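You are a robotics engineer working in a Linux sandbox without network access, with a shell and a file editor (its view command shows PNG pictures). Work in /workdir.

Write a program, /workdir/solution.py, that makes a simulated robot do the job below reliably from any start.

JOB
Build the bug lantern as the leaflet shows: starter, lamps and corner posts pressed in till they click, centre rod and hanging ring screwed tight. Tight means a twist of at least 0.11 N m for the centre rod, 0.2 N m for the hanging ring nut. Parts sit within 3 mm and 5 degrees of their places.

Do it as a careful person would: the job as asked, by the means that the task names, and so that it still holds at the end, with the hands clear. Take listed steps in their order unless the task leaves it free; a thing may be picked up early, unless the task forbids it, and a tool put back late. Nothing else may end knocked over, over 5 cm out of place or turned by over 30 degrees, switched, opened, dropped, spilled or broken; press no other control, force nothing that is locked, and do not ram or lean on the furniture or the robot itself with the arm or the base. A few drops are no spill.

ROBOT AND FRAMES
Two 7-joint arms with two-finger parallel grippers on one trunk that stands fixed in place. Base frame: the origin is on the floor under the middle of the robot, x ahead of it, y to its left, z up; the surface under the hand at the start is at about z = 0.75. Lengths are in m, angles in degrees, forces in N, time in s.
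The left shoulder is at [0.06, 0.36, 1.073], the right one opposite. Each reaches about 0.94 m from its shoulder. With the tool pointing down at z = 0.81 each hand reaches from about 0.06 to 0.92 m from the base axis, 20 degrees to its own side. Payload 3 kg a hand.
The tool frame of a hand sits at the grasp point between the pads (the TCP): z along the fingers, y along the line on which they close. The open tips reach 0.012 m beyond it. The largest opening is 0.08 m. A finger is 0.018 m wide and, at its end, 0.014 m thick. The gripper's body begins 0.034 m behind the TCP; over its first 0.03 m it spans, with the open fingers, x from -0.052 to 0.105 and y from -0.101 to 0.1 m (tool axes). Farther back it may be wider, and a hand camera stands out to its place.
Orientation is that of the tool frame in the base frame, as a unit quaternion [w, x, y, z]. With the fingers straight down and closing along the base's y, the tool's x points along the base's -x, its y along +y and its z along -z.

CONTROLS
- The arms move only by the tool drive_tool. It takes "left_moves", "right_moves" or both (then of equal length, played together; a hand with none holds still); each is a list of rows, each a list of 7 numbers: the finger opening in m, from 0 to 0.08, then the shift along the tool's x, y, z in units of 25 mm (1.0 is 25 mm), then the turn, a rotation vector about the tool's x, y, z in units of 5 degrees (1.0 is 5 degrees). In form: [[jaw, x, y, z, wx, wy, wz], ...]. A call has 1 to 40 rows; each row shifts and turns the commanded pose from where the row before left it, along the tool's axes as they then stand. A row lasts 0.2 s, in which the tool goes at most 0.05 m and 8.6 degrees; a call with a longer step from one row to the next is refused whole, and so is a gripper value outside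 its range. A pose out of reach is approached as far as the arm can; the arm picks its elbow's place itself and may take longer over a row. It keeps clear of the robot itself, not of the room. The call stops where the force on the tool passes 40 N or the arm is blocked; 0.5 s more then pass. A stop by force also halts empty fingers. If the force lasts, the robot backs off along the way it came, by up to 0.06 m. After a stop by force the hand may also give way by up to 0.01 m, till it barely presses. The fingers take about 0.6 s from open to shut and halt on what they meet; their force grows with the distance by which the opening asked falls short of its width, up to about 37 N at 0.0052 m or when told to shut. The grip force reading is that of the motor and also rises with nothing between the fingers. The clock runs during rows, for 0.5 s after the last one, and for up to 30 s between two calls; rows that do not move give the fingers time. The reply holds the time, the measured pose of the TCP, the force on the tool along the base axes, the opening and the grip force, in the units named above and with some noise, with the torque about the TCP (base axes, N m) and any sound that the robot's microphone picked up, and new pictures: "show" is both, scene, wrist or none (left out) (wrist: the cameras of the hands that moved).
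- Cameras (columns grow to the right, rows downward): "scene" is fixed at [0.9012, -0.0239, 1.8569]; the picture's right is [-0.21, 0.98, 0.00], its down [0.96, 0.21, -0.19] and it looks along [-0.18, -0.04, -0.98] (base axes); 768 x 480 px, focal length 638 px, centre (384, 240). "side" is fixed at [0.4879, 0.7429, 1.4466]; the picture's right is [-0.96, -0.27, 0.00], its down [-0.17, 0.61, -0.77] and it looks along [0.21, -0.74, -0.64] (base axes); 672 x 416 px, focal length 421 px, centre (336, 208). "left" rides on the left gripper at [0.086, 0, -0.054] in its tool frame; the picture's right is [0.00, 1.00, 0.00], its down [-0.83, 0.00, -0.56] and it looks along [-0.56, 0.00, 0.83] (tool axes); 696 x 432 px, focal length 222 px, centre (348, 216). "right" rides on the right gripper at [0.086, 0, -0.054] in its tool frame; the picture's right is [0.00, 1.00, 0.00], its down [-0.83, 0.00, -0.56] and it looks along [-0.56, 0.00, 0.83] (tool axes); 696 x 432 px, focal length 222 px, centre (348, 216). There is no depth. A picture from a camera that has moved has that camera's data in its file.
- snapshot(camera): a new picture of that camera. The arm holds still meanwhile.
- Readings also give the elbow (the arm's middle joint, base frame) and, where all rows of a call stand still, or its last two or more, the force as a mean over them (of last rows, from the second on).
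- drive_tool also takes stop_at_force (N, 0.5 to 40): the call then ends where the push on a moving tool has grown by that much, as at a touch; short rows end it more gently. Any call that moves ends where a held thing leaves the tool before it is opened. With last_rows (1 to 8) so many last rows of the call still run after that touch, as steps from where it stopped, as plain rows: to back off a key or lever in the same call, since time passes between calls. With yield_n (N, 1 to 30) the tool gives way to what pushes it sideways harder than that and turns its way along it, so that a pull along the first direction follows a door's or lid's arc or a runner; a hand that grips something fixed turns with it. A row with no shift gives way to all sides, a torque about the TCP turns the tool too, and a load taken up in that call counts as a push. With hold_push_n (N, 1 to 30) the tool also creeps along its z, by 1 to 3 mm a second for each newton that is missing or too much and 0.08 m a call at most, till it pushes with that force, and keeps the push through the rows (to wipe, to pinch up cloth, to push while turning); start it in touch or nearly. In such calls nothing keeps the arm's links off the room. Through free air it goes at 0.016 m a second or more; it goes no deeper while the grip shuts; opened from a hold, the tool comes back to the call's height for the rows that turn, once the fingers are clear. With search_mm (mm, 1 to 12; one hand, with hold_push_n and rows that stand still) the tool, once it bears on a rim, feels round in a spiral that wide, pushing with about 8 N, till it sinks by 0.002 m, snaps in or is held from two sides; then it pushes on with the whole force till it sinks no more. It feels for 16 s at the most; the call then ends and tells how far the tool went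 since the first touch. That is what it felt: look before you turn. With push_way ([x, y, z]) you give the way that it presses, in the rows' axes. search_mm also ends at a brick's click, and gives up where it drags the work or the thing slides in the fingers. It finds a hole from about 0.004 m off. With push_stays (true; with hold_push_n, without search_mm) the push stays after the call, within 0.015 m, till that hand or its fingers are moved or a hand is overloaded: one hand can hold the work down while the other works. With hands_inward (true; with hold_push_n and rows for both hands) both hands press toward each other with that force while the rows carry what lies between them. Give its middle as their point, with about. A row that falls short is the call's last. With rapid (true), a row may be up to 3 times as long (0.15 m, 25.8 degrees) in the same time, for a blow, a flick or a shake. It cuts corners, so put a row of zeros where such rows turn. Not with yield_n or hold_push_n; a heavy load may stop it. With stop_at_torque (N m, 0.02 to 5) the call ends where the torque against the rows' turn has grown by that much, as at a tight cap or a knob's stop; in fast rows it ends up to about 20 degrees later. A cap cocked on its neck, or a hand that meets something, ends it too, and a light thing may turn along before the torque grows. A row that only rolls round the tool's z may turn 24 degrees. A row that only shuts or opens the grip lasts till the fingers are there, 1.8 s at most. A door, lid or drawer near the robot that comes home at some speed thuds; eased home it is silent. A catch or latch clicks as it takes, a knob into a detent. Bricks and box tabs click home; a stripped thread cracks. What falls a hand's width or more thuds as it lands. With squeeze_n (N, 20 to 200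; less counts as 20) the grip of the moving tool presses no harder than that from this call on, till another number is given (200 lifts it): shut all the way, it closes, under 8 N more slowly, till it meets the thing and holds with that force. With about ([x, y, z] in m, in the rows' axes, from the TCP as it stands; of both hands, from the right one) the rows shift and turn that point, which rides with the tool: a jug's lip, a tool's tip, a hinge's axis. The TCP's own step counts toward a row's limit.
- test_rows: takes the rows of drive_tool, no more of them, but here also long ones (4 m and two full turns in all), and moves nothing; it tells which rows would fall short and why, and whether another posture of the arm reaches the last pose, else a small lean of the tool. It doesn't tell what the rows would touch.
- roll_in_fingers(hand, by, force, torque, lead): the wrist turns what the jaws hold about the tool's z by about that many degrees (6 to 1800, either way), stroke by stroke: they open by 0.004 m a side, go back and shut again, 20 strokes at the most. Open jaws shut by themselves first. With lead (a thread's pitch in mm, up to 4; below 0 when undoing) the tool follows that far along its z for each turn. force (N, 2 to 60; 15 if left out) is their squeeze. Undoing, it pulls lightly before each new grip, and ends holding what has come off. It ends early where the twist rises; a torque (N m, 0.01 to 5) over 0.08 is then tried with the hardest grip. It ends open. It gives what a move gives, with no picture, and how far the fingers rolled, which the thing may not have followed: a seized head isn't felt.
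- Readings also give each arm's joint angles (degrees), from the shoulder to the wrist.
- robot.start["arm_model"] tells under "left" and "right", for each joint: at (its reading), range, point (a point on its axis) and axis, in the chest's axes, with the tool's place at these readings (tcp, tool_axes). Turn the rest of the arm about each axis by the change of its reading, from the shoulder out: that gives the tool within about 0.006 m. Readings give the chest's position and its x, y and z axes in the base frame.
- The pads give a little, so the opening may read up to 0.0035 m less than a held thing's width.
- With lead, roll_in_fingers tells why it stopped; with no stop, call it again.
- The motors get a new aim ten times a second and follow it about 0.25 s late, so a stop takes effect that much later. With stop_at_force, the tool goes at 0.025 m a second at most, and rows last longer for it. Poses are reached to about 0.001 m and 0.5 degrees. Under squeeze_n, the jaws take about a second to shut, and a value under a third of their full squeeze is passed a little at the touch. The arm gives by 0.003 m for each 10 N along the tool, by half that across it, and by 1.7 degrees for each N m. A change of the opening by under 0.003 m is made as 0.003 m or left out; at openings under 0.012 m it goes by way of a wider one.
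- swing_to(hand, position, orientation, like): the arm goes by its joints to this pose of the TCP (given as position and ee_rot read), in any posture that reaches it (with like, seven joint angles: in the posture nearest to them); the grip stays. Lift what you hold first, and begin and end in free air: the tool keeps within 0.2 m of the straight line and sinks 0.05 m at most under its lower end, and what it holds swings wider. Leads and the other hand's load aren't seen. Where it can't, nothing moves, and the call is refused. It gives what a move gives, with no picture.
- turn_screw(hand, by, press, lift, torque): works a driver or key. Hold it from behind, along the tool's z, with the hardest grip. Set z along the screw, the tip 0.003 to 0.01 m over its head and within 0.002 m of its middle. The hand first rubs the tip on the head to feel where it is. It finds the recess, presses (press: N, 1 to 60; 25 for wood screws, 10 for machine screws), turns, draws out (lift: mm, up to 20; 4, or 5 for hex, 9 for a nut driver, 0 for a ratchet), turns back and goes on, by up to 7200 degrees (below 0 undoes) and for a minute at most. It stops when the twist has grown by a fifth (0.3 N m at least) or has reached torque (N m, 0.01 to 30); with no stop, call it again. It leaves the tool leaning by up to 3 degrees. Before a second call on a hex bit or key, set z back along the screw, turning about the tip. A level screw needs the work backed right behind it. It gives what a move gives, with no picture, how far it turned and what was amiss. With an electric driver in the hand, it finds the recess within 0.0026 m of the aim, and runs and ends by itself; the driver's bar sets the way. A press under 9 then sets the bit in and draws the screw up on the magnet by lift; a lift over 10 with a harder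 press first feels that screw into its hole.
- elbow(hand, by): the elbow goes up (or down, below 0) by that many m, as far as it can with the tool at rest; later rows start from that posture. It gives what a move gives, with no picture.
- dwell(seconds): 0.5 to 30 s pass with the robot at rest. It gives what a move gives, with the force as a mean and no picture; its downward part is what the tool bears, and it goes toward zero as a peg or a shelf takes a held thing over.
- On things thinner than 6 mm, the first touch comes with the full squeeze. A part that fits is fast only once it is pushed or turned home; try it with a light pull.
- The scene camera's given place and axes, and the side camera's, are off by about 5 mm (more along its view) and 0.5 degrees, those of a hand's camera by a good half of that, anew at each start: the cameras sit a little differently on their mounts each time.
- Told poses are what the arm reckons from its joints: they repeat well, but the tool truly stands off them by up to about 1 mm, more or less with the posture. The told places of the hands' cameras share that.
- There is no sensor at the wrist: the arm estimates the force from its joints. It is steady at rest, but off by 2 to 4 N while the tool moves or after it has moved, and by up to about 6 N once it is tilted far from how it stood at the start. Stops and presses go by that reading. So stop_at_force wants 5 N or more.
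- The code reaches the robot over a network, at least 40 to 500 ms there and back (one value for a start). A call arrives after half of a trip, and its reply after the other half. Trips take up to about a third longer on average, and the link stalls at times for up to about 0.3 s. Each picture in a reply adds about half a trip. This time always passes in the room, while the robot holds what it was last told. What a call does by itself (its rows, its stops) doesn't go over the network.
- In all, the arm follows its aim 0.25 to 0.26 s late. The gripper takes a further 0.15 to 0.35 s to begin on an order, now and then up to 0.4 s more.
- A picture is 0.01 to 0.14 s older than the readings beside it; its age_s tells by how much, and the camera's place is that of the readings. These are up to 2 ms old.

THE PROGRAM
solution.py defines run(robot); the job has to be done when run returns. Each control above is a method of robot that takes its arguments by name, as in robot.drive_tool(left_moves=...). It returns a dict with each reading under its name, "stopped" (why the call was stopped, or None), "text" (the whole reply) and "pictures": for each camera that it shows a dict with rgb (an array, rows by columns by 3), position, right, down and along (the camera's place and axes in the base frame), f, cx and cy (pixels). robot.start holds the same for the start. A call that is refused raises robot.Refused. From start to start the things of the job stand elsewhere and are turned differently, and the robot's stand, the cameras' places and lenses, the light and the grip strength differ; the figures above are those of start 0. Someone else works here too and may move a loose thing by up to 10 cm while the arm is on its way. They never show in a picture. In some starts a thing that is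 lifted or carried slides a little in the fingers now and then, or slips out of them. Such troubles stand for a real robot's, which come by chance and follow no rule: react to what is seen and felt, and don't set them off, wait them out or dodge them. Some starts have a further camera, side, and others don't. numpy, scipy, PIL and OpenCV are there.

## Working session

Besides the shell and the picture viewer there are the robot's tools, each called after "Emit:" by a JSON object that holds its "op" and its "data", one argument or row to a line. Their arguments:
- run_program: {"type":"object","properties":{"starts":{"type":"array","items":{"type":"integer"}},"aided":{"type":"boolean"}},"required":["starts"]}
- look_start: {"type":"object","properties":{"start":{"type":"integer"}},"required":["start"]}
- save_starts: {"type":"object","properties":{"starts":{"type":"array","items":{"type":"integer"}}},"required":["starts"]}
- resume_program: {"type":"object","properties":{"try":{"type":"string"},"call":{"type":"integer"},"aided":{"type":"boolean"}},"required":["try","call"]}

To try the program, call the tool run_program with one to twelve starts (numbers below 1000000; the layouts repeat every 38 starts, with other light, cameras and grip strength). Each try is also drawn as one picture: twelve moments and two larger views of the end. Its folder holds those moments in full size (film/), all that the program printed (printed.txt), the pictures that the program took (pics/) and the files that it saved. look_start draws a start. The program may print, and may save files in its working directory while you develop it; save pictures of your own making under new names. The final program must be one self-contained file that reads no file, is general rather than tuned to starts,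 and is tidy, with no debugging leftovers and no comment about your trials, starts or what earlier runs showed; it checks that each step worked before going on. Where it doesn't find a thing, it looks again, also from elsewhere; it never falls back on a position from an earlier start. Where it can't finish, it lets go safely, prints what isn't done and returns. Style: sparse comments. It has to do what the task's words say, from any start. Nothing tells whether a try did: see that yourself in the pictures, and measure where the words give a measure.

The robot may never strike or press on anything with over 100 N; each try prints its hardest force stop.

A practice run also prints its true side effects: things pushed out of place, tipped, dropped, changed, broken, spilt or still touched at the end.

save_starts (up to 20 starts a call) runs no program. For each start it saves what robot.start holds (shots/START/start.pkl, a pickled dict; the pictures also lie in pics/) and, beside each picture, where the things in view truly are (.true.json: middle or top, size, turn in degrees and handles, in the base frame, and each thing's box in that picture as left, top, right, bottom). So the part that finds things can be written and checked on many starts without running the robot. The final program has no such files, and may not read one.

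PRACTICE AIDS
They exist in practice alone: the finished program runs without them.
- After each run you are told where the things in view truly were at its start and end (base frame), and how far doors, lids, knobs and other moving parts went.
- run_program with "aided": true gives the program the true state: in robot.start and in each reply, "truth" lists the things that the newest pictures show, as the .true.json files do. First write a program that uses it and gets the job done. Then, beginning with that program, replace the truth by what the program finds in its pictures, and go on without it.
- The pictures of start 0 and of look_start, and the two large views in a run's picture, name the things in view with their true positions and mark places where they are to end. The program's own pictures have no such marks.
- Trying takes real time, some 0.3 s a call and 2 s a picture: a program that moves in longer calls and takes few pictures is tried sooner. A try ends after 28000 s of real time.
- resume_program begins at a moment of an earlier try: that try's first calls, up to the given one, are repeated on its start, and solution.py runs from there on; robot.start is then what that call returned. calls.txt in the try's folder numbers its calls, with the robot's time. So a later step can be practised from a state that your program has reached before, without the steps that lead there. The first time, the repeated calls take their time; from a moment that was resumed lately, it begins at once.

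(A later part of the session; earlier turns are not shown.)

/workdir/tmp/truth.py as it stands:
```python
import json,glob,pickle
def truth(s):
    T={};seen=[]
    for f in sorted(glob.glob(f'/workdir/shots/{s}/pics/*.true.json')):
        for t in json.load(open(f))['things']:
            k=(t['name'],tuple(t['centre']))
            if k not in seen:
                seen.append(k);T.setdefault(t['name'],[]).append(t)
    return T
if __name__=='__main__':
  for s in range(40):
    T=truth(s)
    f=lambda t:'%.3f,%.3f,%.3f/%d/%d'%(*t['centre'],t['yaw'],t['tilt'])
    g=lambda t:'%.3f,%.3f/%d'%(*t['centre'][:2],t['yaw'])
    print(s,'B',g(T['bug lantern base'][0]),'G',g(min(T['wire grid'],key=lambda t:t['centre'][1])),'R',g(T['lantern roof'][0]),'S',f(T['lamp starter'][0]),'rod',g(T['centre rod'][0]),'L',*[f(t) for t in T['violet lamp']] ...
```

```bash
cd /workdir; cat src/b_shapes.py
```

```text
# ---------------------------------------------------------------- the hand and the kit

def finger_shape():
    def slab(x, *section):
        return np.array([(s * x - 0.5, y, z) for y, z in section for s in (-1, 1)])

    body = [slab(8.75, (9.55, 10), (14.5, 10), (14.6, -5.5), (9.55, -5.5)),
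            slab(9.4, (8.1, -5.5), (15.3, -5.5), (26.2, -21.8), (17.1, -21.8)),
            slab(9.4, (12.5, -24), (26.2, -21.8), (26.2, -34), (11, -34))]
    return paint(PAD, [slab(8.75, (0, 10), (9.55, 10), (9.55, -5.2), (0, -5.2))]) + paint(WHITE, body)


def finger_pair(gap):
    """Both fingers, with only those edges that stand out clearly in the hand's own camera."""
    shape = Shape([((s + [0, gap / 2, 0]) * [1, side, 1], c) for s, c in finger_shape() for side in (1, -1)], 1.0)
    y, z, lengthwise = abs(shape.edges[:, 0, 1]) - gap / 2, shape.edges[:, 0, 2], abs(shape.edges[:, 1, 1]) < 0.9
    shape.edges = shape.edges[(y > 2.5) & ((z > -19) | ((y > 20) & (z > -30) & lengthwise))]
    return shape


FINGERS = [Shape([(s * [1, side, 1], c) for s, c in finger_shape()], 3.0) for side in (1, -1)]
HAND_BOXES = [(-20, 20, -103, 103, -48, -34), (-26, 26, -104, 104, -104, -48), (-53, -26, -17, 17, -82, -44),
              (74, 114, -15, 15, -84, -46), (26, 56, -8, 8, -100, -76), (56, 80, -8, 8, -90, -66),
              (-45, 45, -45, 45, -260, -94), (-75, -20, -80, -20, -150, -104)]
PALM = Shape(paint(WHITE, [box(-15, 15, -100, 100, -60, -34)]), 20.0)
BODY = Shape(paint(WHITE, [box(*b) for b in HAND_BOXES]), 6.0)


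def finger_bodies(tool, gap):
    return [(FINGERS[0], tool @ shift(0, gap / 2, 0)), (FINGERS[1], tool @ shift(0, -gap / 2, 0))]


FLOOR = 30.0
QUARTERS = [turn(Z, a) for a in (0, 90, 180, 270)]
HALVES = QUARTERS[::2]
ROUND = [turn(Z, a) for a in range(0, 360, 30)]


def base_solids():
    slab = [rounded(78.5, 78.5, 1, 0), rounded(81.5, 81.5, 4, 3), rounded(81.5, 81.5, 4, 28.5),
            rounded(80, 80, 2.5, FLOOR)]
    solids = paint(GREEN, [np.vstack(slab)])
    for T in QUARTERS:
        solids += paint(GREEN, socket(13.3, 13.3, 3, FLOOR, 44), T @ shift(66, 66, 0))
        solids += paint(GREEN, [box(62.2, 70, -52.7, 52.7, FLOOR, 43.7)], T)
    for T in HALVES:
        solids += paint(BLACK, socket(48.5, 5, 3, FLOOR, 42), T @ shift(0, 28.5, 0))
        solids += paint(CREAM, socket(12.5, 19.5, 3.1, FLOOR, 43), T @ shift(34, 0, 0))
    return solids + paint(CREAM, sleeve(13.4, 2.8, FLOOR, 41), shift(0, -48, 0)) + paint(STEEL, [drum(3.1, FLOOR, 41)])


def tray_solids():
    rim = walls(rounded(125.5, 165.5, 13, 0), rounded(125.5, 165.5, 13, 11.5), rounded(123.5, 163.5, 11, 11.5),
                rounded(123.5, 163.5, 11, 0))
    return paint(GREY, [np.vstack([rounded(123.5, 163.5, 11, 0), rounded(123.5, 163.5, 11, 4)])] + rim)


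def plate_solids(colour, w, h, bars, bar):
    rails = [box(-w, w, -1.5, 1.5, 0, 13.5), box(-w, w, -1.5, 1.5, h - 13.5, h)]
    rails += [box(x, x + 8, -1.5, 1.5, 13.5, h - 13.5) for x in (-w, w - 8)]
    places = np.linspace(8 - w, w - 8, bars + 2)[1:-1]
    return paint(colour, rails + [box(x - bar, x + bar, -1.2, 1.2, 13.5, h - 13.5) for x in places])


def lamp_solids():
    tube = np.vstack([disc(6.25, 24, 12), disc(6.25, 99, 12), disc(4.7, 103, 12), disc(2, 105, 12)])
    return paint(CREAM, [box(-8.8, 8.8, -16, 16, 0, 24)]) + paint(VIOLET, [tube + [0, 7.2, 0], tube - [0, 7.2, 0]])


def ring_solids():
    hoop = walls(*[disc(13.6 + 2.2 * np.cos(a), 2.2 * np.sin(a), 14) for a in np.arange(10) * np.pi / 5])
    return paint(BRASS, [drum(12, 0, 16.5)]) + paint(BRASS, hoop, shift(0, 0, 31) @ turn(Y, 90))


def roof_solids():
    boss = walls(disc(13.8, 17), disc(13.8, 36), disc(3.6, 36), disc(3.6, 17))
    return paint(GREEN, [np.vstack([oblong(84, 84, 0), oblong(84, 84, 8.3), oblong(12, 12, 22)])] + boss)


RACK_SLOTS = {'wire grid': [shift(-42, y, 4) for y in (-126, -76)],
              'corner post': [shift(85, y, 4) for y in (-120, -40, 40, 120)],
              'guard panel': [shift(-42, y, 4) for y in (-22, 28, 78, 128)]}
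ROD_SLOT = shift(95, -45, 4)


def rack_solids():
    sizes = {'wire grid': (48, 4.6), 'corner post': (13.2, 13.2), 'guard panel': (63, 4.6)}
    return tray_solids() + [s for name, slots in RACK_SLOTS.items() for T in slots
                            for s in paint(GREY, socket(*sizes[name], 2.6, 0, 16), T)]


def holder_solids():
    lamps = [s for x in (30, 90) for s in paint(GREY, socket(12, 19.5, 3, 4, 12), shift(x, -110, 0))]
    return tray_solids() + lamps + paint(GREY, sleeve(11, 3, 0, 21), ROD_SLOT)


ROD_SOLIDS = paint(STEEL, [drum(7, 0, 89), drum(9.2, 89, 114.5), drum(2.5, 114.5, 160)])
POST_SOLIDS = paint(BLACK, [box(-5.1, 5.1, -5.1, 5.1, 0, 120)] + [apply(T, box(2.6, 10, 2.6, 10, 0, 120)) for T in QUARTERS])
PANEL_SOLIDS = plate_solids(GREEN, 60, 104, 8, 1.5)
BASE = Shape(base_solids())
RACK = Shape(rack_solids(), 4.0)
TRAY = Shape(holder_solids(), 3.0)
ROD = Shape(ROD_SOLIDS)
STARTER = Shape(paint(CREAM, [drum(10.4, 0, 20.3), drum(10.4, 27.3, 34)]) + paint(RED, [drum(10.4, 20.3, 27.3)]), 1.0)
LAMP = Shape(lamp_solids(), 1.5)
GRID = Shape(plate_solids(STEEL, 45, 100, 0, 0), 1.5)
POST = Shape(POST_SOLIDS)
PANEL = Shape(PANEL_SOLIDS)
ROOF = Shape(roof_solids())
RING = Shape(ring_solids(), 1.0)
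LOADED_RACK = Shape(rack_solids() + [(apply(T, s), c) for name, solids in (('corner post', POST_SOLIDS), ('guard panel', PANEL_SOLIDS))
                                     for T in RACK_SLOTS[name] for s, c in solids], 4.0)
LOADED_TRAY = Shape(holder_solids() + [(apply(ROD_SLOT, s), c) for s, c in ROD_SOLIDS], 3.0)


def resting(shape, *turns):
    """The poses in which the shape rests on the origin after each of these turns."""
    poses = [T @ shift(-shape.middle) for T in turns]
    return [shift(0, 0, -apply(T, shape.skin)[:, 2].min()) @ T for T in poses]


@dataclass(eq=False)
class Kind:
    name: str
    shape: Shape
    turns: list
    rests: list
    quality: float = 0.6


UP, FLAT, ON_EDGE = np.eye(4), turn(Y, 90), turn(X, 90)
FLIP = shift(0, 0, 120) @ turn(X, 180)
KINDS = {k.name: k for k in [
    Kind('base', BASE, [UP], [UP]),
    Kind('rack', LOADED_RACK, [UP], [UP]),
    Kind('tray', LOADED_TRAY, [UP], [UP]),
    Kind('centre rod', ROD, ROUND, resting(ROD, UP, turn(Y, 88.6))),
    Kind('starter', STARTER, ROUND, resting(STARTER, UP, FLAT)),
    Kind('lamp', LAMP, HALVES, resting(LAMP, UP, turn(Y, 92), turn(X, 91.6))),
    Kind('wire grid', GRID, HALVES, resting(GRID, UP, ON_EDGE)),
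    Kind('corner post', POST, QUARTERS + [T @ FLIP for T in QUARTERS], resting(POST, UP, FLAT)),
    Kind('guard panel', PANEL, HALVES, resting(PANEL, UP, ON_EDGE)),
    Kind('roof', ROOF, QUARTERS, [UP]),
    Kind('hanging ring', RING, HALVES, resting(RING, UP, *[FLAT @ turn(Z, a) for a in (0, 35, 90, -35)])),
]}
```

```bash
cd /workdir; cat src/c_vision.py
```

```text
# ---------------------------------------------------------------- vision

MOUNT = frame([86.3, 0, -54.1], Y, unit(np.array([-0.8267, 0, -0.5627])), unit(np.array([-0.5627, 0, 0.8267])))


# Brightness, redness and blueness of each material against the table's wood (logarithms), with their spreads.
TINTS = {GREEN: (-0.6, -0.62, 0.12, 0.4, 0.12, 0.17), BLACK: (-1.2, -0.22, 0.33, 0.3, 0.1, 0.15),
         GREY: (0.1, -0.19, 0.29, 0.33, 0.06, 0.1), WOOD: (0.0, -0.01, 0.03, 0.35, 0.06, 0.11),
         VIOLET: (0.0, -0.08, 0.82, 0.35, 0.09, 0.17), BRASS: (-0.1, 0.0, -0.6, 0.45, 0.12, 0.24),
         RED: (-0.6, 0.5, 0.22, 0.4, 0.2, 0.18)}
TINT_OF = np.array([list(TINTS).index({CREAM: GREY, STEEL: GREY, WHITE: GREY, PAD: BLACK}.get(c, c)) for c in range(11)])


class Camera:
    def __init__(self):
        self.mount, self.wood = MOUNT, None


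class View:
    """One picture. For a hand's camera it also knows the tool's pose and how far the fingers stood apart."""

    def __init__(self, picture, source, gap=None):
        self.source, self.gap, self.f = source, gap, picture['f']
        self.centre = np.array([picture['cx'], picture['cy']]) - 0.5
        self.image = cv2.GaussianBlur(picture['rgb'].astype(np.float32), (0, 0), 0.6)
        self.size = np.array(self.image.shape[1::-1])
        axes = Rotation.from_matrix(np.column_stack([picture[k] for k in ('right', 'down', 'along')])).as_matrix()
        self.tool = frame(1000 * np.array(picture['position']), *axes.T) @ inv(MOUNT)
        self.blockers = [] if gap is None else [(PALM, self.tool)] + finger_bodies(self.tool, gap)
        if source.wood is None:
            pixels = self.project(np.column_stack([RNG.uniform([600, -500], [900, 500], (4000, 2)), np.full(4000, TABLE)]))
            colours = np.log(sample(self.image, pixels[self.shows(pixels)][None])[0] + 8)
            order = np.argsort(colours[:, 2] - colours[:, 0])
            source.wood = np.median(colours[order[:len(order) // 3]], axis=0)

    @property
    def camera(self):
        return self.tool @ self.source.mount

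    def tints(self):
        """For each pixel, how likely it shows each material."""
        r, g, b = np.moveaxis(np.log(self.image + 8) - self.source.wood, 2, 0).astype(np.float32)
        traits = (r + g + b) / 3, r - g, b - g
        odds = np.array([(1 + sum(((traits[k] - t[k]) / t[k + 3]) ** 2 for k in range(3)) / 6) ** -4.5 for t in TINTS.values()])
        return odds / (odds.sum(0) + 1e-3)

    def open_area(self):
        pixels = np.stack(np.meshgrid(*[np.arange(1.5, n, 4) for n in self.size]), -1)
        owner = cast(self.camera[:3, 3], self.rays(pixels.reshape(-1, 2)), self.blockers)[3]
        free = cv2.erode((owner < 0).reshape(pixels.shape[:2]).astype(np.float32), np.ones((3, 3)))
        return cv2.resize(free, tuple(self.size))

    def project(self, points):
        p = apply(inv(self.camera), points)
        return self.centre + self.f * p[..., :2] / np.maximum(p[..., 2:], 1.0)

    def rays(self, pixels):
        return unit(np.insert((pixels - self.centre) / self.f, 2, 1.0, axis=-1)) @ self.camera[:3, :3].T

    def shows(self, pixels, margin=2):
        return ((pixels > margin) & (pixels < self.size - 1 - margin)).all(-1)


def sample(image, pixels, mode=cv2.INTER_LINEAR):
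    p = pixels.astype(np.float32)
    return cv2.remap(image, p[..., 0], p[..., 1], mode, borderMode=cv2.BORDER_REPLICATE)


def across(view, points, tangents):
    pixels = view.project(points)
    step = view.project(points + 0.5 * tangents) - pixels
    return pixels, unit(step)[:, ::-1] * [1, -1], 2 * np.linalg.norm(step, axis=1)


def outline(view, shape, T, others, most=450):
    """The shape's edge points that should show in the view, with the colour step across each and a weight."""
    origin = view.camera[:3, 3]
    edges = shape.edges
    sight = edges[:, 0] - apply(inv(T), origin)
    front = np.einsum('nkj,nj->nk', edges[:, 2:], sight) < 0
    sharp = np.einsum('nj,nj->n', edges[:, 2], edges[:, 3]) < 0.75
    edges = edges[(front[:, 0] != front[:, 1]) | (sharp & front[:, 0])]
    points = apply(T, edges[:, 0])
    pixels, normals, scale = across(view, points, edges[:, 1] @ T[:3, :3].T)
    keep = np.flatnonzero(view.shows(pixels) & (RNG.random(len(edges)) < 1.2 * scale))[:4 * most]
    edges, points, pixels, normals = edges[keep], points[keep], pixels[keep], normals[keep]
    probes = np.vstack([pixels, pixels - 0.9 * normals, pixels + 0.9 * normals])
    found = cast(origin, view.rays(probes), [(shape, T)] + others)
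    depth, colour, normal, owner = (a.reshape(3, len(edges), *a.shape[1:]) for a in found)
    distance = np.linalg.norm(points - origin, axis=1)
    seen = (depth[0] > distance - 1.2) & ((owner[1] == 0) | (owner[2] == 0))
    seen &= ~((owner[1:] != 0) & (depth[1:] < distance - 4)).any(0)
    step, mean = COLOURS[colour[2]] - COLOURS[colour[1]], COLOURS[colour[2]] + COLOURS[colour[1]]
    level = np.linalg.norm(mean, axis=1, keepdims=True)
    brighter = (step * mean).sum(1, keepdims=True) / level ** 2
    step = np.where(abs(brighter) > 0.25, step, step - brighter * mean)
    vague = (colour[1:] == STEEL).any(0) | ((colour[1:] == WHITE).any(0) & (abs(brighter[:, 0]) < 0.25))
    signed = (np.linalg.norm(step, axis=1) > 0.06 * level[:, 0]) & ~vague
    step = unit(step) * np.where(abs(brighter) > 0.25, 1.0, 1.8) * signed[:, None]
    crease = (normal[1] * normal[2]).sum(1) < 0.8
    weight = np.where(signed, 1.0, np.where(colour[1] != colour[2], 0.7, 0.3 * crease)) * seen
    keep = np.flatnonzero(weight)[:most]
    return edges[keep, :2], step[keep], weight[keep]


def peaks(view, pixels, normals, steps, reach):
    """Offsets and strengths of the clearest edges on a line across each pixel."""
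    offsets = np.arange(-2 * reach - 3, 2 * reach + 4) / 2
    profile = sample(view.image, pixels[:, None] + offsets[:, None] * normals[:, None], cv2.INTER_CUBIC)
    change = profile[:, 2:] - profile[:, :-2]
    signed = np.einsum('nmc,nc->nm', change, steps)
    slope = np.where(steps.any(1)[:, None], signed, np.linalg.norm(change, axis=2))
    a, b, c = slope[:, :-2], slope[:, 1:-1], slope[:, 2:]
    top = (b > a) & (b >= c) & (b > 0)
    place = offsets[2:-2] + top * 0.25 * (a - c) / np.minimum(a - 2 * b + c, -1e-6)
    relative = top * b / (np.linalg.norm(profile[:, 2:-2], axis=2) + 30)
    strength = relative ** 2 / (relative ** 2 + 0.035 ** 2)
    strength *= (0.55 + 0.45 * relative / (relative.max(1, keepdims=True) + 1e-6))
    best = np.argsort(-strength, axis=1)[:, :2 + reach // 2]
    return np.take_along_axis(place, best, 1), np.take_along_axis(strength, best, 1)


def nearest(moves, places, strengths, blur):
    error = places - moves[..., None]
    match = strengths * np.exp(-0.5 * (error / blur) ** 2)
    k = match.argmax(-1)[..., None]
    return np.take_along_axis(error, k, -1)[..., 0], np.take_along_axis(match, k, -1)[..., 0]


def fit(shape, T, views, others, sigma, about=None, blocked=True):
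    """Moves the shape onto the edges in the views. sigma says how far off it may be along and round the axes
    of the frame `about`. Returns the pose, the share of its edges that were found and the information matrix."""
    about = T @ shift(shape.middle) if about is None else about
    sigma = np.asarray(sigma, float)
    start, d, quality, information = inv(about) @ T, np.zeros(6), 0.0, np.zeros((6, 6))
    lines = None
    for stage in range(3):
        F = about @ twist(d * sigma)
        T = F @ start
        if stage < 2:
            lines = [(v, *outline(v, shape, T, others + (v.blockers if blocked else []), 600 // (len(views) + 1)))
                     for v in views]
            lines = [line for line in lines if len(line[1]) > 5]
        if not lines:
            return T, 0.0, information
        rows = []
        for view, edges, steps, weight in lines:
            points = apply(T, edges[:, 0])
            pixels, normals, _ = across(view, points, edges[:, 1] @ T[:3, :3].T)
            moved = [points + 0.1 * a for a in about[:3, :3].T]
            moved += [points + np.radians(0.1) * np.cross(a, points - F[:3, 3]) for a in about[:3, :3].T]
            rows.append((view, pixels, normals, steps, 10 * ((view.project(np.array(moved)) - pixels) * normals).sum(2).T))
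        raw = np.vstack([r[4] for r in rows])
        J, weight = raw * sigma, np.concatenate([line[3] for line in lines])
        spread = np.percentile(np.linalg.norm(J, axis=1), 85)
        reach = int(np.clip(2.5 * spread, 3, 24)) if stage == 0 else 3
        places, strengths = (np.vstack(a) for a in zip(*[peaks(*r[:4], reach) for r in rows]))
        weight = weight / weight.sum()
        tries, blurs = np.zeros((1, 6)), [1.2, 0.9, 0.7, 0.7, 0.7]
        if stage == 0:
            blur = np.clip(spread / 4, 1.0, 2.5)
            grid = np.arange(-reach, reach + 0.1, 0.5)
            table = nearest(np.tile(grid[:, None], len(J)), places, strengths, blur)[1]
            tries = RNG.normal(size=(2500, 6)) * RNG.uniform(0.4, 1.3, (2500, 1)) * (sigma > 0)
            cells = np.clip(np.rint(2 * (tries @ J.T + reach)), 0, len(grid) - 1).astype(int)
            score = table[cells, np.arange(len(J))] @ weight - 0.004 * (tries ** 2).sum(1)
            tries = np.vstack([np.zeros(6), tries[np.argsort(-score)[:15]]])
            blurs = np.geomspace(blur, 0.8, 7)
        for blur in blurs:
            error, match = nearest(tries @ J.T, places, strengths, blur)
            w = 250 * match * weight
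            H = np.einsum('kn,ni,nj->kij', w, J, J, optimize=True) + np.eye(6)
            tries = tries + np.linalg.solve(H, ((w * error) @ J - tries - d)[..., None])[..., 0]
        match = nearest(tries @ J.T, places, strengths, 0.8)[1]
        k = np.argmax(match @ weight - 0.004 * ((tries + d) ** 2).sum(1))
        d, quality = d + tries[k], match[k] @ weight
        information = raw.T @ (raw * (250 * match[k] * weight)[:, None])
    return about @ twist(d * sigma) @ start, quality, information


def colour_match(shape, T, views, others):
    """How well the pictures' colours agree with the shape where it should show."""
    points = apply(T, shape.skin[RNG.integers(len(shape.skin), size=300)] * 0.9 + 0.1 * shape.middle)
    tints, odds = [], []
    for view in views:
        pixels = view.project(points)
        pixels = pixels[view.shows(pixels)]
        _, colour, _, owner = cast(view.camera[:3, 3], view.rays(pixels), [(shape, T)] + others + view.blockers)
        column, row = np.rint(pixels[owner == 0]).astype(int).T
        tints += list(TINT_OF[colour[owner == 0]])
        odds += list(view.tints[TINT_OF[colour[owner == 0]], row, column])
    tints, odds = np.array(tints), np.array(odds)
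    return np.average(odds, weights=np.bincount(tints)[tints] ** -0.5) if len(odds) > 15 else 0.0


def marks(shape, T):
    """Points in the shape with their tints, and points round it, as rows of x, y, z, tint and weight."""
    low, high = apply(T, shape.skin).min(0), apply(T, shape.skin).max(0)
    aims = apply(T, shape.skin[RNG.integers(len(shape.skin), size=900)] * 0.93 + 0.07 * shape.middle)
    eye = (low + high) / 2 + [-60, 0, 300]
    rays = unit(aims - eye)
    depth, colour, _, owner = cast(eye, rays, [(shape, T)])
    points, tints = (eye + rays * depth[:, None])[owner == 0], TINT_OF[colour[owner == 0]]
    share = np.bincount(tints)[tints] ** -0.6
    pick = RNG.choice(len(points), 48, p=share / share.sum())
    rows = np.column_stack([points[pick], tints[pick], np.full(48, 1 / 48)])
    flat = apply(T, shape.skin)[:, :2]
    rim = cv2.convexHull(flat.astype(np.float32))[:, 0].astype(float)
    rim = np.vstack([rim, rim[:1]])
    length = np.r_[0, np.cumsum(np.linalg.norm(np.diff(rim, axis=0), axis=1))]
    rim = np.column_stack([np.interp(np.linspace(0, length[-1], 24, endpoint=False), length, c) for c in rim.T])
    rim += 9 * unit(np.roll(rim, -1, 0) - np.roll(rim, 1, 0))[:, ::-1] * [1, -1]
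    main = np.bincount(tints[pick]).argmax()
    return np.vstack([rows, np.column_stack([rim, np.full((24, 3), [min(high[2], 10), main, -0.5 / 24])])])


def seeds(shape, rests, views, region, count):
    """The poses on the table within the region (x0, x1, y0, y1) whose colours suit the shape best."""
    cell, pad = 2.5, int(shape.radius / 2.5) + 8
    xs, ys = (np.arange(a - pad * cell, b + pad * cell, cell) for a, b in (region[:2], region[2:]))
    size = len(xs) - 2 * pad, len(ys) - 2 * pad

    @functools.cache
    def level(z):
        pixels = [v.project(np.stack(np.broadcast_arrays(xs[:, None], ys, TABLE + 2 + z), -1)) for v in views]
        return [(v, p, v.shows(p) * sample(v.open_area, p)) for v, p in zip(views, pixels)]

    @functools.cache
    def chart(z, tint):
        odds = sum(seen * sample(v.tints[tint], p) for v, p, seen in level(z))
        return cv2.GaussianBlur((odds + 0.02) / (sum(seen for _, _, seen in level(z)) + 0.15), (0, 0), 0.8)

    found = []
    for rest in rests:
        rows = marks(shape, rest)
        for yaw in np.linspace(0, 360, 4 * int(shape.radius / 10 + 3), endpoint=False):
            score = np.zeros(size, np.float32)
            cells = np.rint(apply(turn(Z, yaw), rows[:, :3])[:, :2] / cell).astype(int) + pad
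            for (i, j), (_, _, z, tint, weight) in zip(cells, rows):
                score += weight * chart(5 * round(z / 5), int(tint))[i:i + size[0], j:j + size[1]]
            tops = np.argwhere(score == cv2.dilate(score, np.ones((9, 9))))
            tops = tops[np.argsort(-score[tuple(tops.T)])[:4]]
            found += [(score[i, j], shift(xs[i + pad], ys[j + pad], TABLE + 2) @ turn(Z, yaw) @ rest) for i, j in tops]
    found.sort(key=lambda f: -f[0])
    return [T for score, T in found if score > 0.55 * found[0][0]][:60 * count]


def alike(kind, A, B, distance, angle):
    if np.linalg.norm(apply(A, kind.shape.middle) - apply(B, kind.shape.middle)) > distance:
        return False
    return max(np.trace((A @ S)[:3, :3].T @ B[:3, :3]) for S in kind.turns) > 1 + 2 * np.cos(np.radians(angle))


def settle(kind, T, views, others, sigma):
    """Fits a resting thing; sigma is its doubt sideways, in height, in tilt and in yaw. Returns pose and credit."""
    side, height, tilt, yaw = sigma
    about = shift(apply(T, kind.shape.middle))
    T, quality, _ = fit(kind.shape, T, views, others, [side, side, height, tilt, tilt, yaw], about)
    return T, quality / kind.quality * min(1.0, 0.25 + colour_match(kind.shape, T, views, others))


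def search(kind, views, region, others, taken=(), count=8):
    """The likeliest pose of a thing of this kind in the region, away from the poses already taken."""
    tried, best = [], (None, 0.0)
    for T in seeds(kind.shape, kind.rests, views, region, count):
        if any(alike(kind, T, S, 18, 180) for S in taken) or any(alike(kind, T, S, 14, 20) for S in tried):
            continue
        tried.append(T)
        T, _ = settle(kind, T, views, others, (3, 1.5, 1, 250 / kind.shape.radius))
        T, credit = settle(kind, T, views, others, (1.5, 1, 60 / kind.shape.radius, 120 / kind.shape.radius))
        if credit > best[1] and not any(alike(kind, T, S, 12, 180) for S in taken):
            best = T, credit
        if len(tried) == count:
            break
    return best


def calibrate(views, base, others):
    """Finds how a hand's camera sits on its mount, from the fingers and the base in its pictures."""
    source, terms = views[0].source, []

    def term(view, T, information, about, doubt):
        spread = np.linalg.inv(information + 1e-3 * np.eye(6)) + np.diag(np.square(doubt))
        return view.tool, inv(view.camera) @ about, inv(T) @ about, np.linalg.cholesky(np.linalg.inv(spread)).T

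    for view in views:
        pair, T = finger_pair(view.gap), view.tool
        for sigma in ([3, 3, 3, 0.1, 0.1, 0.1], [1, 1, 1, 0.2, 0.2, 0.2]):
            T, quality, information = fit(pair, T, [view], [], sigma, view.tool, blocked=False)
        if quality > 0.6:
            terms.append((False, term(view, T, information, T, [0.4, 0.1, 0.4, 0.05, 0.3, 0.05])))
    for last in (False, True):
        def misses(d):
            mount, B = MOUNT @ twist(d[:6]), base @ twist(np.r_[d[6:9], 0, 0, d[9]])
            rows = [W @ untwist(inv(tool @ mount @ seen) @ (B if on_base else tool) @ local)
                    for on_base, (tool, seen, local, W) in terms]
            return np.concatenate(rows + [d[:6] / [3, 3, 3, 0.3, 0.3, 0.3], d[6:] / [9, 9, 1, 9]])

        d = least_squares(misses, np.zeros(10), loss='soft_l1').x
        source.mount = MOUNT @ twist(d[:6])
        if last:
            return base @ twist(np.r_[d[6:9], 0, 0, d[9]])
        for view in views:
            about = base @ shift(0, 0, 35)
            T, quality, information = fit(BASE, base, [view], others, [1.5, 1.5, 1, 0.25, 0.25, 0.7], about)
            if quality > 0.35:
                terms.append((True, term(view, T, information, T @ shift(0, 0, 35), [0.5, 0.5, 0.5, 0.1, 0.1, 0.1])))
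```

```bash
cd /workdir; cat tmp/dev.py tmp/t11.py tmp/kin.py tmp/lib0.py; cat solution.py | head -150
```

```text
import sys,pickle,glob,time
for _f in sorted(glob.glob('/workdir/src/[a-f]_*.py')): exec(compile(open(_f).read(),_f,'exec'))
np.set_printoptions(precision=2,suppress=True,linewidth=200)
class Eye:
    def __init__(s,t=(0,0,0),r=(0,0,0)): s.mount=MOUNT@twist(np.r_[t,r]);s.wood=None
def load(f,eyes=None):
    V=[]
    eyes=eyes or {'left':Eye(),'right':Eye()}
    for p in pickle.load(open(f'/workdir/runs/{f}/views.pkl','rb')):
        v=View(p,eyes.get(p['h']) or Eye(),1000*p['gap'] if 'gap' in p else None);v.rgb=p['rgb'];v.raw=p;V.append(v)
    return V
def E3(): return {'left':Eye([1.09,-0.14,5.56],[-0.015,0.305,-0.06]),'right':Eye([1.63,5.13,2.2],[-0.16,0.316,0.095])}
def overlay(v,bodies,others=[],size=700,pad=12,focus=None,blocked=True,gamma=0.65):
    P=[]
    for i,(s,T) in enumerate(bodies):
        e,st,w=outline(v,s,T,[b for j,b in enumerate(bodies) if j!=i]+others+(v.blockers if blocked else []),3000)
        if len(e): P.append(np.c_[v.project(apply(T,e[:,0])),w])
    P=np.vstack(P) if P else np.array([[348,216,1.]])
    Q=P[:,:2] if focus is None else v.project(focus)
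    c=(Q.min(0)+Q.max(0))/2;r=(Q.max(0)-Q.min(0)).max()/2+pad;k=size/2/r
    M=np.array([[k,0,size/2-k*c[0]],[0,k,size/2-k*c[1]]])
    im=cv2.warpAffine(v.rgb[:,:,::-1],M,(size,size),flags=cv2.INTER_CUBIC);im=(255*(im/255.)**gamma).astype(np.uint8)
    for x,y,w in P:
        q=M@[x,y,1];cv2.circle(im,(int(q[0]*8),int(q[1]*8)),9,(0,0,255) if w>0.9 else (255,0,255) if w>0.5 else (255,255,0),-1,cv2.LINE_AA,3)
    return im
def sheet(ims,cols=2,f='/workdir/tmp/a.jpg'):
    ims=list(ims)
    while len(ims)%cols: ims.append(ims[0]*0)
    cv2.imwrite(f,np.vstack([np.hstack(ims[i:i+cols]) for i in range(0,len(ims),cols)]),[1,90])
def at(x,y,z,yaw=0): return shift(x,y,z)@turn(Z,yaw)
import truth as tr
SH={'bug lantern base':BASE,'guard panel':PANEL,'wire grid':GRID,'lantern roof':ROOF,'corner post':POST,'violet lamp':LAMP,'lamp starter':STARTER,'centre rod':ROD}
def true_pose(t):
    h=t['size'][2]*500;T=at(*np.array(t['centre'])*1000,t['yaw'])
    return T@turn(Y,t['tilt'])@shift(0,0,-h)
def true_world(s):
    Tr=tr.truth(s);W={k:[true_pose(t) for t in v] for k,v in Tr.items()}
    g=min(W['wire grid'],key=lambda T:T[1,3]);p=max(W['corner post'],key=lambda T:T[1,3]);W['rack']=[g@inv(RACK_SLOTS['wire grid'][0])];W['tray']=[W['centre rod'][0]@inv(ROD_SLOT)]
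    return W
SH.update(rack=RACK,tray=TRAY)
def start_views(s,cal=True):
    d=pickle.load(open(f'/workdir/shots/{s}/start.pkl','rb'));V={}
    for h,p in d['pictures'].items():
        v=V[h]=View(p,Eye(),80 if h in('left','right') else None);v.rgb=p['rgb']
        if v.gap and cal:
            T,q,H=fit(PAIR80,v.tool,[v],[],[3,3,3,.1,.1,.1],about=v.camera,blocked=False);v.source.mount=inv(T)@v.camera
    return d,V
PAIR80=finger_pair(80)
exec(open('/workdir/tmp/dev.py').read())
N={'base':'bug lantern base','rack':'rack','tray':'tray','roof':'lantern roof','starter':'lamp starter','lamp':'violet lamp'}
ims=[]
for s in map(int,sys.argv[2:]):
    d,V=start_views(s);W=true_world(s);vs=[V['left'],V['right']];found=[];out='%2d'%s;t0=time.time();lamps=[]
    for n in ('base','rack','tray','roof','starter','lamp','lamp','hanging ring'):
        k=KINDS[n];T,c=search(k,vs,(560,990,-560,480),found,lamps if n=='lamp' else ())
        if n=='lamp': lamps.append(T)
        if n in N:
            e=min((np.linalg.norm(apply(T,k.shape.middle)-apply(S,k.shape.middle)),min(apart(T@Q,S)[1] for Q in k.turns) if n!='starter' else 0) for S in W[N[n]])
            out+=' %s %.2f %4.1f/%3.0f%s'%(n[:4],c,*e,'!!' if e[0]>5 or e[1]>8 else '  ')
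        else:
            out+=' ring %.2f %s'%(c,T[:3,3].round());ims.append(cv2.putText(overlay(V['right'],[(RING,T)],size=230,focus=apply(T,RING.skin)),str(s),(5,25),0,.8,(0,255,255),2));pickle.dump(T,open(f'tmp/ring{s}.pkl','wb'))
        found.append((k.shape,T))
    print(out,'%.0fs'%(time.time()-t0),flush=True)
sheet(ims,6,sys.argv[1])
def rodr(a,t):
    K=np.array([[0,-a[2],a[1]],[a[2],0,-a[0]],[-a[1],a[0],0]])
    return np.eye(3)+np.sin(t)*K+(1-np.cos(t))*K@K
class Kin:
    def __init__(s,start,h):
        m=start['arm_model'][h];c=np.array(start['chest position']);A=np.array(start['chest axes']).T
        s.q0=np.radians(m['at']);s.lim=np.radians(m['range'])
        s.P=np.array(m['point'])@A.T+c;s.W=np.array(m['axis'])@A.T;s.W/=np.linalg.norm(s.W,axis=1)[:,None]
        s.p=A@np.array(m['tcp'])+c;s.R=A@np.array(m['tool_axes']).T
    def fk(s,q):
        R=np.eye(3);t=np.zeros(3);P=[];W=[]
        for i in range(7):
            P.append(R@s.P[i]+t);W.append(R@s.W[i])
            Q=rodr(s.W[i],q[i]-s.q0[i]);t=t+R@(s.P[i]-Q@s.P[i]);R=R@Q
        return R@s.p+t,R@s.R,np.array(P),np.array(W)
    def ik(s,p,R,q,it=60):
        q=np.array(q,float);lo=s.lim[:,0]+0.03;hi=s.lim[:,1]-0.03;lo[3]=np.radians(30)
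        for _ in range(it):
            x,Q,P,W=s.fk(q)
            e=np.r_[p-x,0.3*Rot.from_matrix(R@Q.T).as_rotvec()]
            if np.linalg.norm(e)<2e-4: return q,0.
            J=np.r_[np.cross(W,x-P).T,0.3*W.T]
            for k in range(2):
                d=J.T@np.linalg.solve(J@J.T+1e-4*np.eye(6),e)
                bad=((q+d<lo)&(q<=lo+1e-6))|((q+d>hi)&(q>=hi-1e-6))
                if not bad.any():break
                J=J*(~bad)
            q=np.clip(q+d*min(1,0.3/(np.abs(d).max()+1e-9)),lo,hi)
        return q,np.linalg.norm(e)
import numpy as np, cv2, pickle, json, time
from scipy.spatial.transform import Rotation as Rot
def Rq(q): return Rot.from_quat([q[1],q[2],q[3],q[0]]).as_matrix()
def Rz(d): return Rot.from_euler('z',d,degrees=True).as_matrix()
def Ry(d): return Rot.from_euler('y',d,degrees=True).as_matrix()
def Rx(d): return Rot.from_euler('x',d,degrees=True).as_matrix()
DOWN=np.diag([-1.,1,-1])
CAM=np.array([0.086,0,-0.054]);AL=np.array([-0.5625,0,0.8268])
T0=time.time()
class Bot:
    def __init__(s,robot):
        s.r=robot; s.last=robot.start; s.jaw={h:(0.08 if s.last[h+'_grasp_force']<5 else 0.) for h in ('left','right')}; s.log=[]
        s.cmd={h:s.pose(h) for h in s.jaw}
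    def pose(s,h): return np.array(s.last[h+'_position']),Rq(s.last[h+'_ee_rot'])
    def rows(s,h,p,R,jaw=None,step=0.045,ang=8.0):
        p0,R0=s.cmd[h]
        if jaw is not None: s.jaw[h]=jaw
        rv=Rot.from_matrix(R0.T@R).as_rotvec()
        n=max(1,int(np.ceil(max(np.linalg.norm(p-p0)/step,np.degrees(np.linalg.norm(rv))/ang))))
        out=[];Rc=R0
        for i in range(n):
            d=Rc.T@(p-p0)/n
            out.append([s.jaw[h],*(d/0.025),*(np.degrees(rv)/n/5)])
            Rc=Rc@Rot.from_rotvec(rv/n).as_matrix()
        s.cmd[h]=(p,R)
        return [[float(v) for v in r] for r in out]
    def go(s,h,p=None,R=None,jaw=None,step=0.045,ang=8.0,quiet=False,still=0,d=None,**k):
        if p is None: p=s.cmd[h][0]+(0 if d is None else np.array(d))
        p=np.array(p,float)
        if R is None: R=s.cmd[h][1]
        rows=s.rows(h,p,R,jaw,step,ang)+[[s.jaw[h],0,0,0,0,0,0]]*still
        for i in range(0,len(rows),40):
            s.last=s.r.drive_tool(**{h+'_moves':rows[i:i+40]},**k)
            if s.last['stopped']: break
        if not quiet or s.last['stopped']: s.rep(h,p,R)
        if s.last['stopped'] or 'hold_push_n' in k or np.linalg.norm(s.pose(h)[0]-p)>0.005: s.cmd[h]=s.pose(h)
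        return s.last
    def rep(s,h,p=None,R=None):
        q,Q=s.pose(h)
        e='' if p is None else 'err %s %.2f'%(np.round((q-p)*1000,1),np.degrees(Rot.from_matrix(Q.T@R).magnitude()))
        std=('position','ee_rot','wrist_force','torque','finger_gap','grasp_force','joint angles','elbow','mean force','axes','z of','time_s','text','truth','pictures','stopped')
        print('w%.0f t%.1f'%(time.time()-T0,s.last['time_s']),h[0],q,e,'F',s.last[h+'_wrist_force'],'T',s.last[h+'_torque'],'gap',s.last[h+'_finger_gap'],s.last[h+'_grasp_force'],s.last['stopped'] or '',{k:v for k,v in s.last.items() if not k.endswith(std) and not k.startswith('stopped')} or '')
    def snap(s,c,tag=''):
        r=s.r.snapshot(camera=c);pic=r['pictures'][c]
        pic.update(tag=tag,h=c,poses={h:s.pose(h) for h in s.jaw},truth=r.get('truth'))
        if c in s.jaw: pic.update(p=s.pose(c)[0],R=s.pose(c)[1],gap=s.last[c+'_finger_gap'],q=s.last[c+'_joint angles'])
        s.log.append(pic)
        return pic
    def save(s): pickle.dump(s.log,open('views.pkl','wb'))
    def truth(s,name): return [t for t in s.last['truth'] if t['name']==name]
import builtins
LOG=open('log.txt','w')
def print(*a,**k): builtins.print(*a,**k,file=LOG,flush=True)
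import numpy as np, cv2, pickle, json, time
from scipy.spatial.transform import Rotation as Rot
def Rq(q): return Rot.from_quat([q[1],q[2],q[3],q[0]]).as_matrix()
def Rz(d): return Rot.from_euler('z',d,degrees=True).as_matrix()
def Ry(d): return Rot.from_euler('y',d,degrees=True).as_matrix()
def Rx(d): return Rot.from_euler('x',d,degrees=True).as_matrix()
DOWN=np.diag([-1.,1,-1])
CAM=np.array([0.086,0,-0.054]);AL=np.array([-0.5625,0,0.8268])
T0=time.time()
class Bot:
    def __init__(s,robot):
        s.r=robot; s.last=robot.start; s.jaw={h:(0.08 if s.last[h+'_grasp_force']<5 else 0.) for h in ('left','right')}; s.log=[]
        s.cmd={h:s.pose(h) for h in s.jaw}
    def pose(s,h): return np.array(s.last[h+'_position']),Rq(s.last[h+'_ee_rot'])
    def rows(s,h,p,R,jaw=None,step=0.045,ang=8.0):
        p0,R0=s.cmd[h]
        if jaw is not None: s.jaw[h]=jaw
        rv=Rot.from_matrix(R0.T@R).as_rotvec()
        n=max(1,int(np.ceil(max(np.linalg.norm(p-p0)/step,np.degrees(np.linalg.norm(rv))/ang))))
        out=[];Rc=R0
        for i in range(n):
            d=Rc.T@(p-p0)/n
            out.append([s.jaw[h],*(d/0.025),*(np.degrees(rv)/n/5)])
            Rc=Rc@Rot.from_rotvec(rv/n).as_matrix()
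        s.cmd[h]=(p,R)
        return [[float(v) for v in r] for r in out]
    def go(s,h,p=None,R=None,jaw=None,step=0.045,ang=8.0,quiet=False,still=0,d=None,**k):
        if p is None: p=s.cmd[h][0]+(0 if d is None else np.array(d))
        p=np.array(p,float)
        if R is None: R=s.cmd[h][1]
        rows=s.rows(h,p,R,jaw,step,ang)+[[s.jaw[h],0,0,0,0,0,0]]*still
        for i in range(0,len(rows),40):
            s.last=s.r.drive_tool(**{h+'_moves':rows[i:i+40]},**k)
            if s.last['stopped']: break
        if not quiet or s.last['stopped']: s.rep(h,p,R)
        if s.last['stopped'] or 'hold_push_n' in k or np.linalg.norm(s.pose(h)[0]-p)>0.005: s.cmd[h]=s.pose(h)
        return s.last
    def rep(s,h,p=None,R=None):
        q,Q=s.pose(h)
        e='' if p is None else 'err %s %.2f'%(np.round((q-p)*1000,1),np.degrees(Rot.from_matrix(Q.T@R).magnitude()))
        std=('position','ee_rot','wrist_force','torque','finger_gap','grasp_force','joint angles','elbow','mean force','axes','z of','time_s','text','truth','pictures','stopped')
        print('w%.0f t%.1f'%(time.time()-T0,s.last['time_s']),h[0],q,e,'F',s.last[h+'_wrist_force'],'T',s.last[h+'_torque'],'gap',s.last[h+'_finger_gap'],s.last[h+'_grasp_force'],s.last['stopped'] or '',{k:v for k,v in s.last.items() if not k.endswith(std) and not k.startswith('stopped')} or '')
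    def snap(s,c,tag=''):
        r=s.r.snapshot(camera=c);pic=r['pictures'][c]
        pic.update(tag=tag,h=c,poses={h:s.pose(h) for h in s.jaw},truth=r.get('truth'))
        if c in s.jaw: pic.update(p=s.pose(c)[0],R=s.pose(c)[1],gap=s.last[c+'_finger_gap'],q=s.last[c+'_joint angles'])
        s.log.append(pic)
        return pic
    def save(s): pickle.dump(s.log,open('views.pkl','wb'))
    def truth(s,name): return [t for t in s.last['truth'] if t['name']==name]
import builtins
LOG=open('log.txt','w')
def print(*a,**k): builtins.print(*a,**k,file=LOG,flush=True)
def rodr(a,t):
    K=np.array([[0,-a[2],a[1]],[a[2],0,-a[0]],[-a[1],a[0],0]])
    return np.eye(3)+np.sin(t)*K+(1-np.cos(t))*K@K
class Kin:
    def __init__(s,start,h):
        m=start['arm_model'][h];c=np.array(start['chest position']);A=np.array(start['chest axes']).T
        s.q0=np.radians(m['at']);s.lim=np.radians(m['range'])
        s.P=np.array(m['point'])@A.T+c;s.W=np.array(m['axis'])@A.T;s.W/=np.linalg.norm(s.W,axis=1)[:,None]
        s.p=A@np.array(m['tcp'])+c;s.R=A@np.array(m['tool_axes']).T
    def fk(s,q):
        R=np.eye(3);t=np.zeros(3);P=[];W=[]
        for i in range(7):
            P.append(R@s.P[i]+t);W.append(R@s.W[i])
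            Q=rodr(s.W[i],q[i]-s.q0[i]);t=t+R@(s.P[i]-Q@s.P[i]);R=R@Q
        return R@s.p+t,R@s.R,np.array(P),np.array(W)
    def ik(s,p,R,q,it=60):
        q=np.array(q,float);lo=s.lim[:,0]+0.03;hi=s.lim[:,1]-0.03;lo[3]=np.radians(30)
        for _ in range(it):
            x,Q,P,W=s.fk(q)
            e=np.r_[p-x,0.3*Rot.from_matrix(R@Q.T).as_rotvec()]
            if np.linalg.norm(e)<2e-4: return q,0.
            J=np.r_[np.cross(W,x-P).T,0.3*W.T]
            for k in range(2):
                d=J.T@np.linalg.solve(J@J.T+1e-4*np.eye(6),e)
                bad=((q+d<lo)&(q<=lo+1e-6))|((q+d>hi)&(q>=hi-1e-6))
                if not bad.any():break
                J=J*(~bad)
            q=np.clip(q+d*min(1,0.3/(np.abs(d).max()+1e-9)),lo,hi)
        return q,np.linalg.norm(e)
YAW=-91.3;B=np.array([0.6928,0.0555,0.75])
def W(x,y,z): return B+Rz(YAW)@np.array([x,y,z])/1000
RB=Rz(YAW+90)@DOWN
def call(b,h,name,**k):
    b.last=getattr(b.r,name)(hand=h,**k);print(name,k);b.rep(h);b.cmd[h]=b.pose(h)
def tr(b,n): print([(t['centre'],t['yaw'],t['tilt']) for t in b.truth(n)])
def steps(b,h,n,dz=0.001,fmax=36):
    for i in range(n):
        b.go(h,d=[0,0,-dz],still=1)
        if b.last['stopped'] or abs(b.last[h+'_wrist_force'][2])>fmax: break
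def watch(b,h):
    s=1 if h=='left' else -1
    b.go(h,[0.62,0.056+s*0.23,1.05],DOWN,quiet=True)
    b.go(h,[0.68,0.056+s*0.21,0.97 if s>0 else 1.0],Rz(-90*s)@Ry(-20)@DOWN,quiet=True)
def rod(b):
    h='right';watch(b,'left')
    b.go(h,[0.805,-0.275,1.0],DOWN,jaw=0.03);b.go(h,[0.805,-0.275,0.90],still=2);b.snap(h)
    b.go(h,[0.805,-0.275,0.865],stop_at_force=6);b.snap(h)
    b.go(h,[0.805,-0.275,max(0.884,b.pose(h)[0][2]+0.004)],still=1);z0=b.pose(h)[0][2]-0.754
    b.go(h,jaw=0,still=2);b.snap(h)
    b.go(h,d=[0,0,0.08]);b.go(h,[*B[:2],0.81+z0],still=3);b.snap(h);b.snap('left');tr(b,'centre rod')
    b.go(h,[*B[:2],0.77+z0],stop_at_force=6);b.snap(h);b.snap('left');tr(b,'centre rod');print('z0',z0)
    b.go(h,still=10,hold_push_n=8,search_mm=4);b.snap('left');tr(b,'centre rod')
    for i in range(4):
        call(b,h,'roll_in_fingers',by=360 if i==0 else 1080,lead=1.0,torque=0.14,force=20);b.snap('left');tr(b,'centre rod');tr(b,'bug lantern base')
        if 'twist' in b.last['text'] and i>1: break
    b.go(h,jaw=0,still=2)
    for i in range(5): b.go(h,R=Rz(-8)@b.cmd[h][1],still=2)
    b.go(h,d=[0,0,0.004],still=2);b.snap('left');tr(b,'centre rod');tr(b,'bug lantern base')
def starter(b):
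    h='right';watch(b,'left')
    b.go(h,[0.62,-0.355,0.95],DOWN,jaw=0.04);b.go(h,[0.62,-0.355,0.786],still=2)
    b.go(h,jaw=0,still=2);b.snap(h)
    b.go(h,d=[0,0,0.1]);p=W(0,-48,0);b.go(h,[*p[:2],0.88]);b.go(h,[*p[:2],0.828],still=3);b.snap(h)
    steps(b,h,3,0.003,10);steps(b,h,22);b.snap(h);b.snap('left');tr(b,'lamp starter')
    b.go(h,d=[0,0,0.003],still=2);b.go(h,d=[0,0,0.003],still=2);b.go(h,d=[0,0,0.003],still=2);tr(b,'lamp starter');tr(b,'bug lantern base')
    b.go(h,jaw=0.03,still=1);b.go(h,d=[0,0,0.1]);b.snap(h);tr(b,'lamp starter')
def post(b):
    h='left';watch(b,'right')
    for y,(cx,cy) in ((0.21,(-65,65)),(0.29,(-65,-65))):
        b.go(h,[0.795,y,0.98],DOWN,jaw=0.04);b.go(h,[0.795,y,0.862],still=2)
        b.go(h,jaw=0,still=2);b.snap(h)
        b.go(h,d=[0,0,0.13],still=1);p=W(cx,cy,0);b.go(h,[*p[:2],0.99],RB);b.go(h,[*p[:2],0.91],still=3);b.snap(h);b.snap('right');tr(b,'corner post')
        if y==0.21: steps(b,h,5,0.003,10);steps(b,h,20)
        else:
            b.go(h,d=[0,0,-0.035],stop_at_force=6);b.go(h,still=10,hold_push_n=30,search_mm=3)
        b.snap('right');tr(b,'corner post');tr(b,'bug lantern base')
        b.go(h,jaw=0.035,still=1);b.go(h,d=[0,0,0.1])
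    b.go(h,[0.668,0.308,0.98],DOWN,jaw=0.03);b.go(h,[0.668,0.308,0.85],still=2)
    b.go(h,jaw=0,still=2);b.snap(h)
    b.go(h,d=[0,0,0.16]);p=W(-65,0,0);b.go(h,[*p[:2],1.01],RB);b.go(h,[*p[:2],0.996],still=3);b.snap(h);b.snap('right');tr(b,'guard panel')
    b.go(h,d=[0,0,-0.12],stop_at_force=6);b.snap(h);b.snap('right')
    if b.pose(h)[0][2]>0.95:
        b.go(h,still=10,hold_push_n=8,search_mm=3);b.snap(h);b.snap('right');b.go(h,[*b.cmd[h][0][:2],0.875],stop_at_force=8)
    tr(b,'guard panel');b.go(h,jaw=0.02,still=1);b.go(h,d=[0,0,0.1]);b.snap(h);tr(b,'guard panel')
def grid(b):
    h='left';watch(b,'right')
    b.go(h,[0.668,0.204,0.98],DOWN,jaw=0.03);b.go(h,[0.668,0.204,0.848],still=2)
    b.go(h,jaw=0,still=2);b.snap(h)
    b.go(h,d=[0,0,0.13]);p=W(0,28,0);b.go(h,[*p[:2],0.98],Rz(-90)@RB);b.go(h,[*p[:2],0.895],still=3);b.snap(h);b.snap('right');tr(b,'wire grid')
    steps(b,h,12,0.003,15);b.snap('right');tr(b,'wire grid')
    b.go(h,jaw=0.02,still=1);b.go(h,d=[0,0,0.1]);b.snap(h);tr(b,'wire grid')
def base(b):
    h='right'
    p=W(0,28,0);b.go(h,[*p[:2],0.95],Rz(90)@RB,jaw=0.03);b.go(h,[*p[:2],0.793],stop_at_force=8,still=2);b.go(h,jaw=0,still=2);b.snap(h)
    b.go(h,d=[0,0,0.01],still=4);tr(b,'bug lantern base');b.go(h,d=[0,0,0.12],still=4);tr(b,'bug lantern base');b.snap(h)
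    R=Rz(-90)@b.cmd[h][1];q=np.array([0.63,0.056,0])+Rz(-90)@(p-B)
    b.go(h,[q[0],q[1],b.cmd[h][0][2]],R,still=2);b.snap(h)
```

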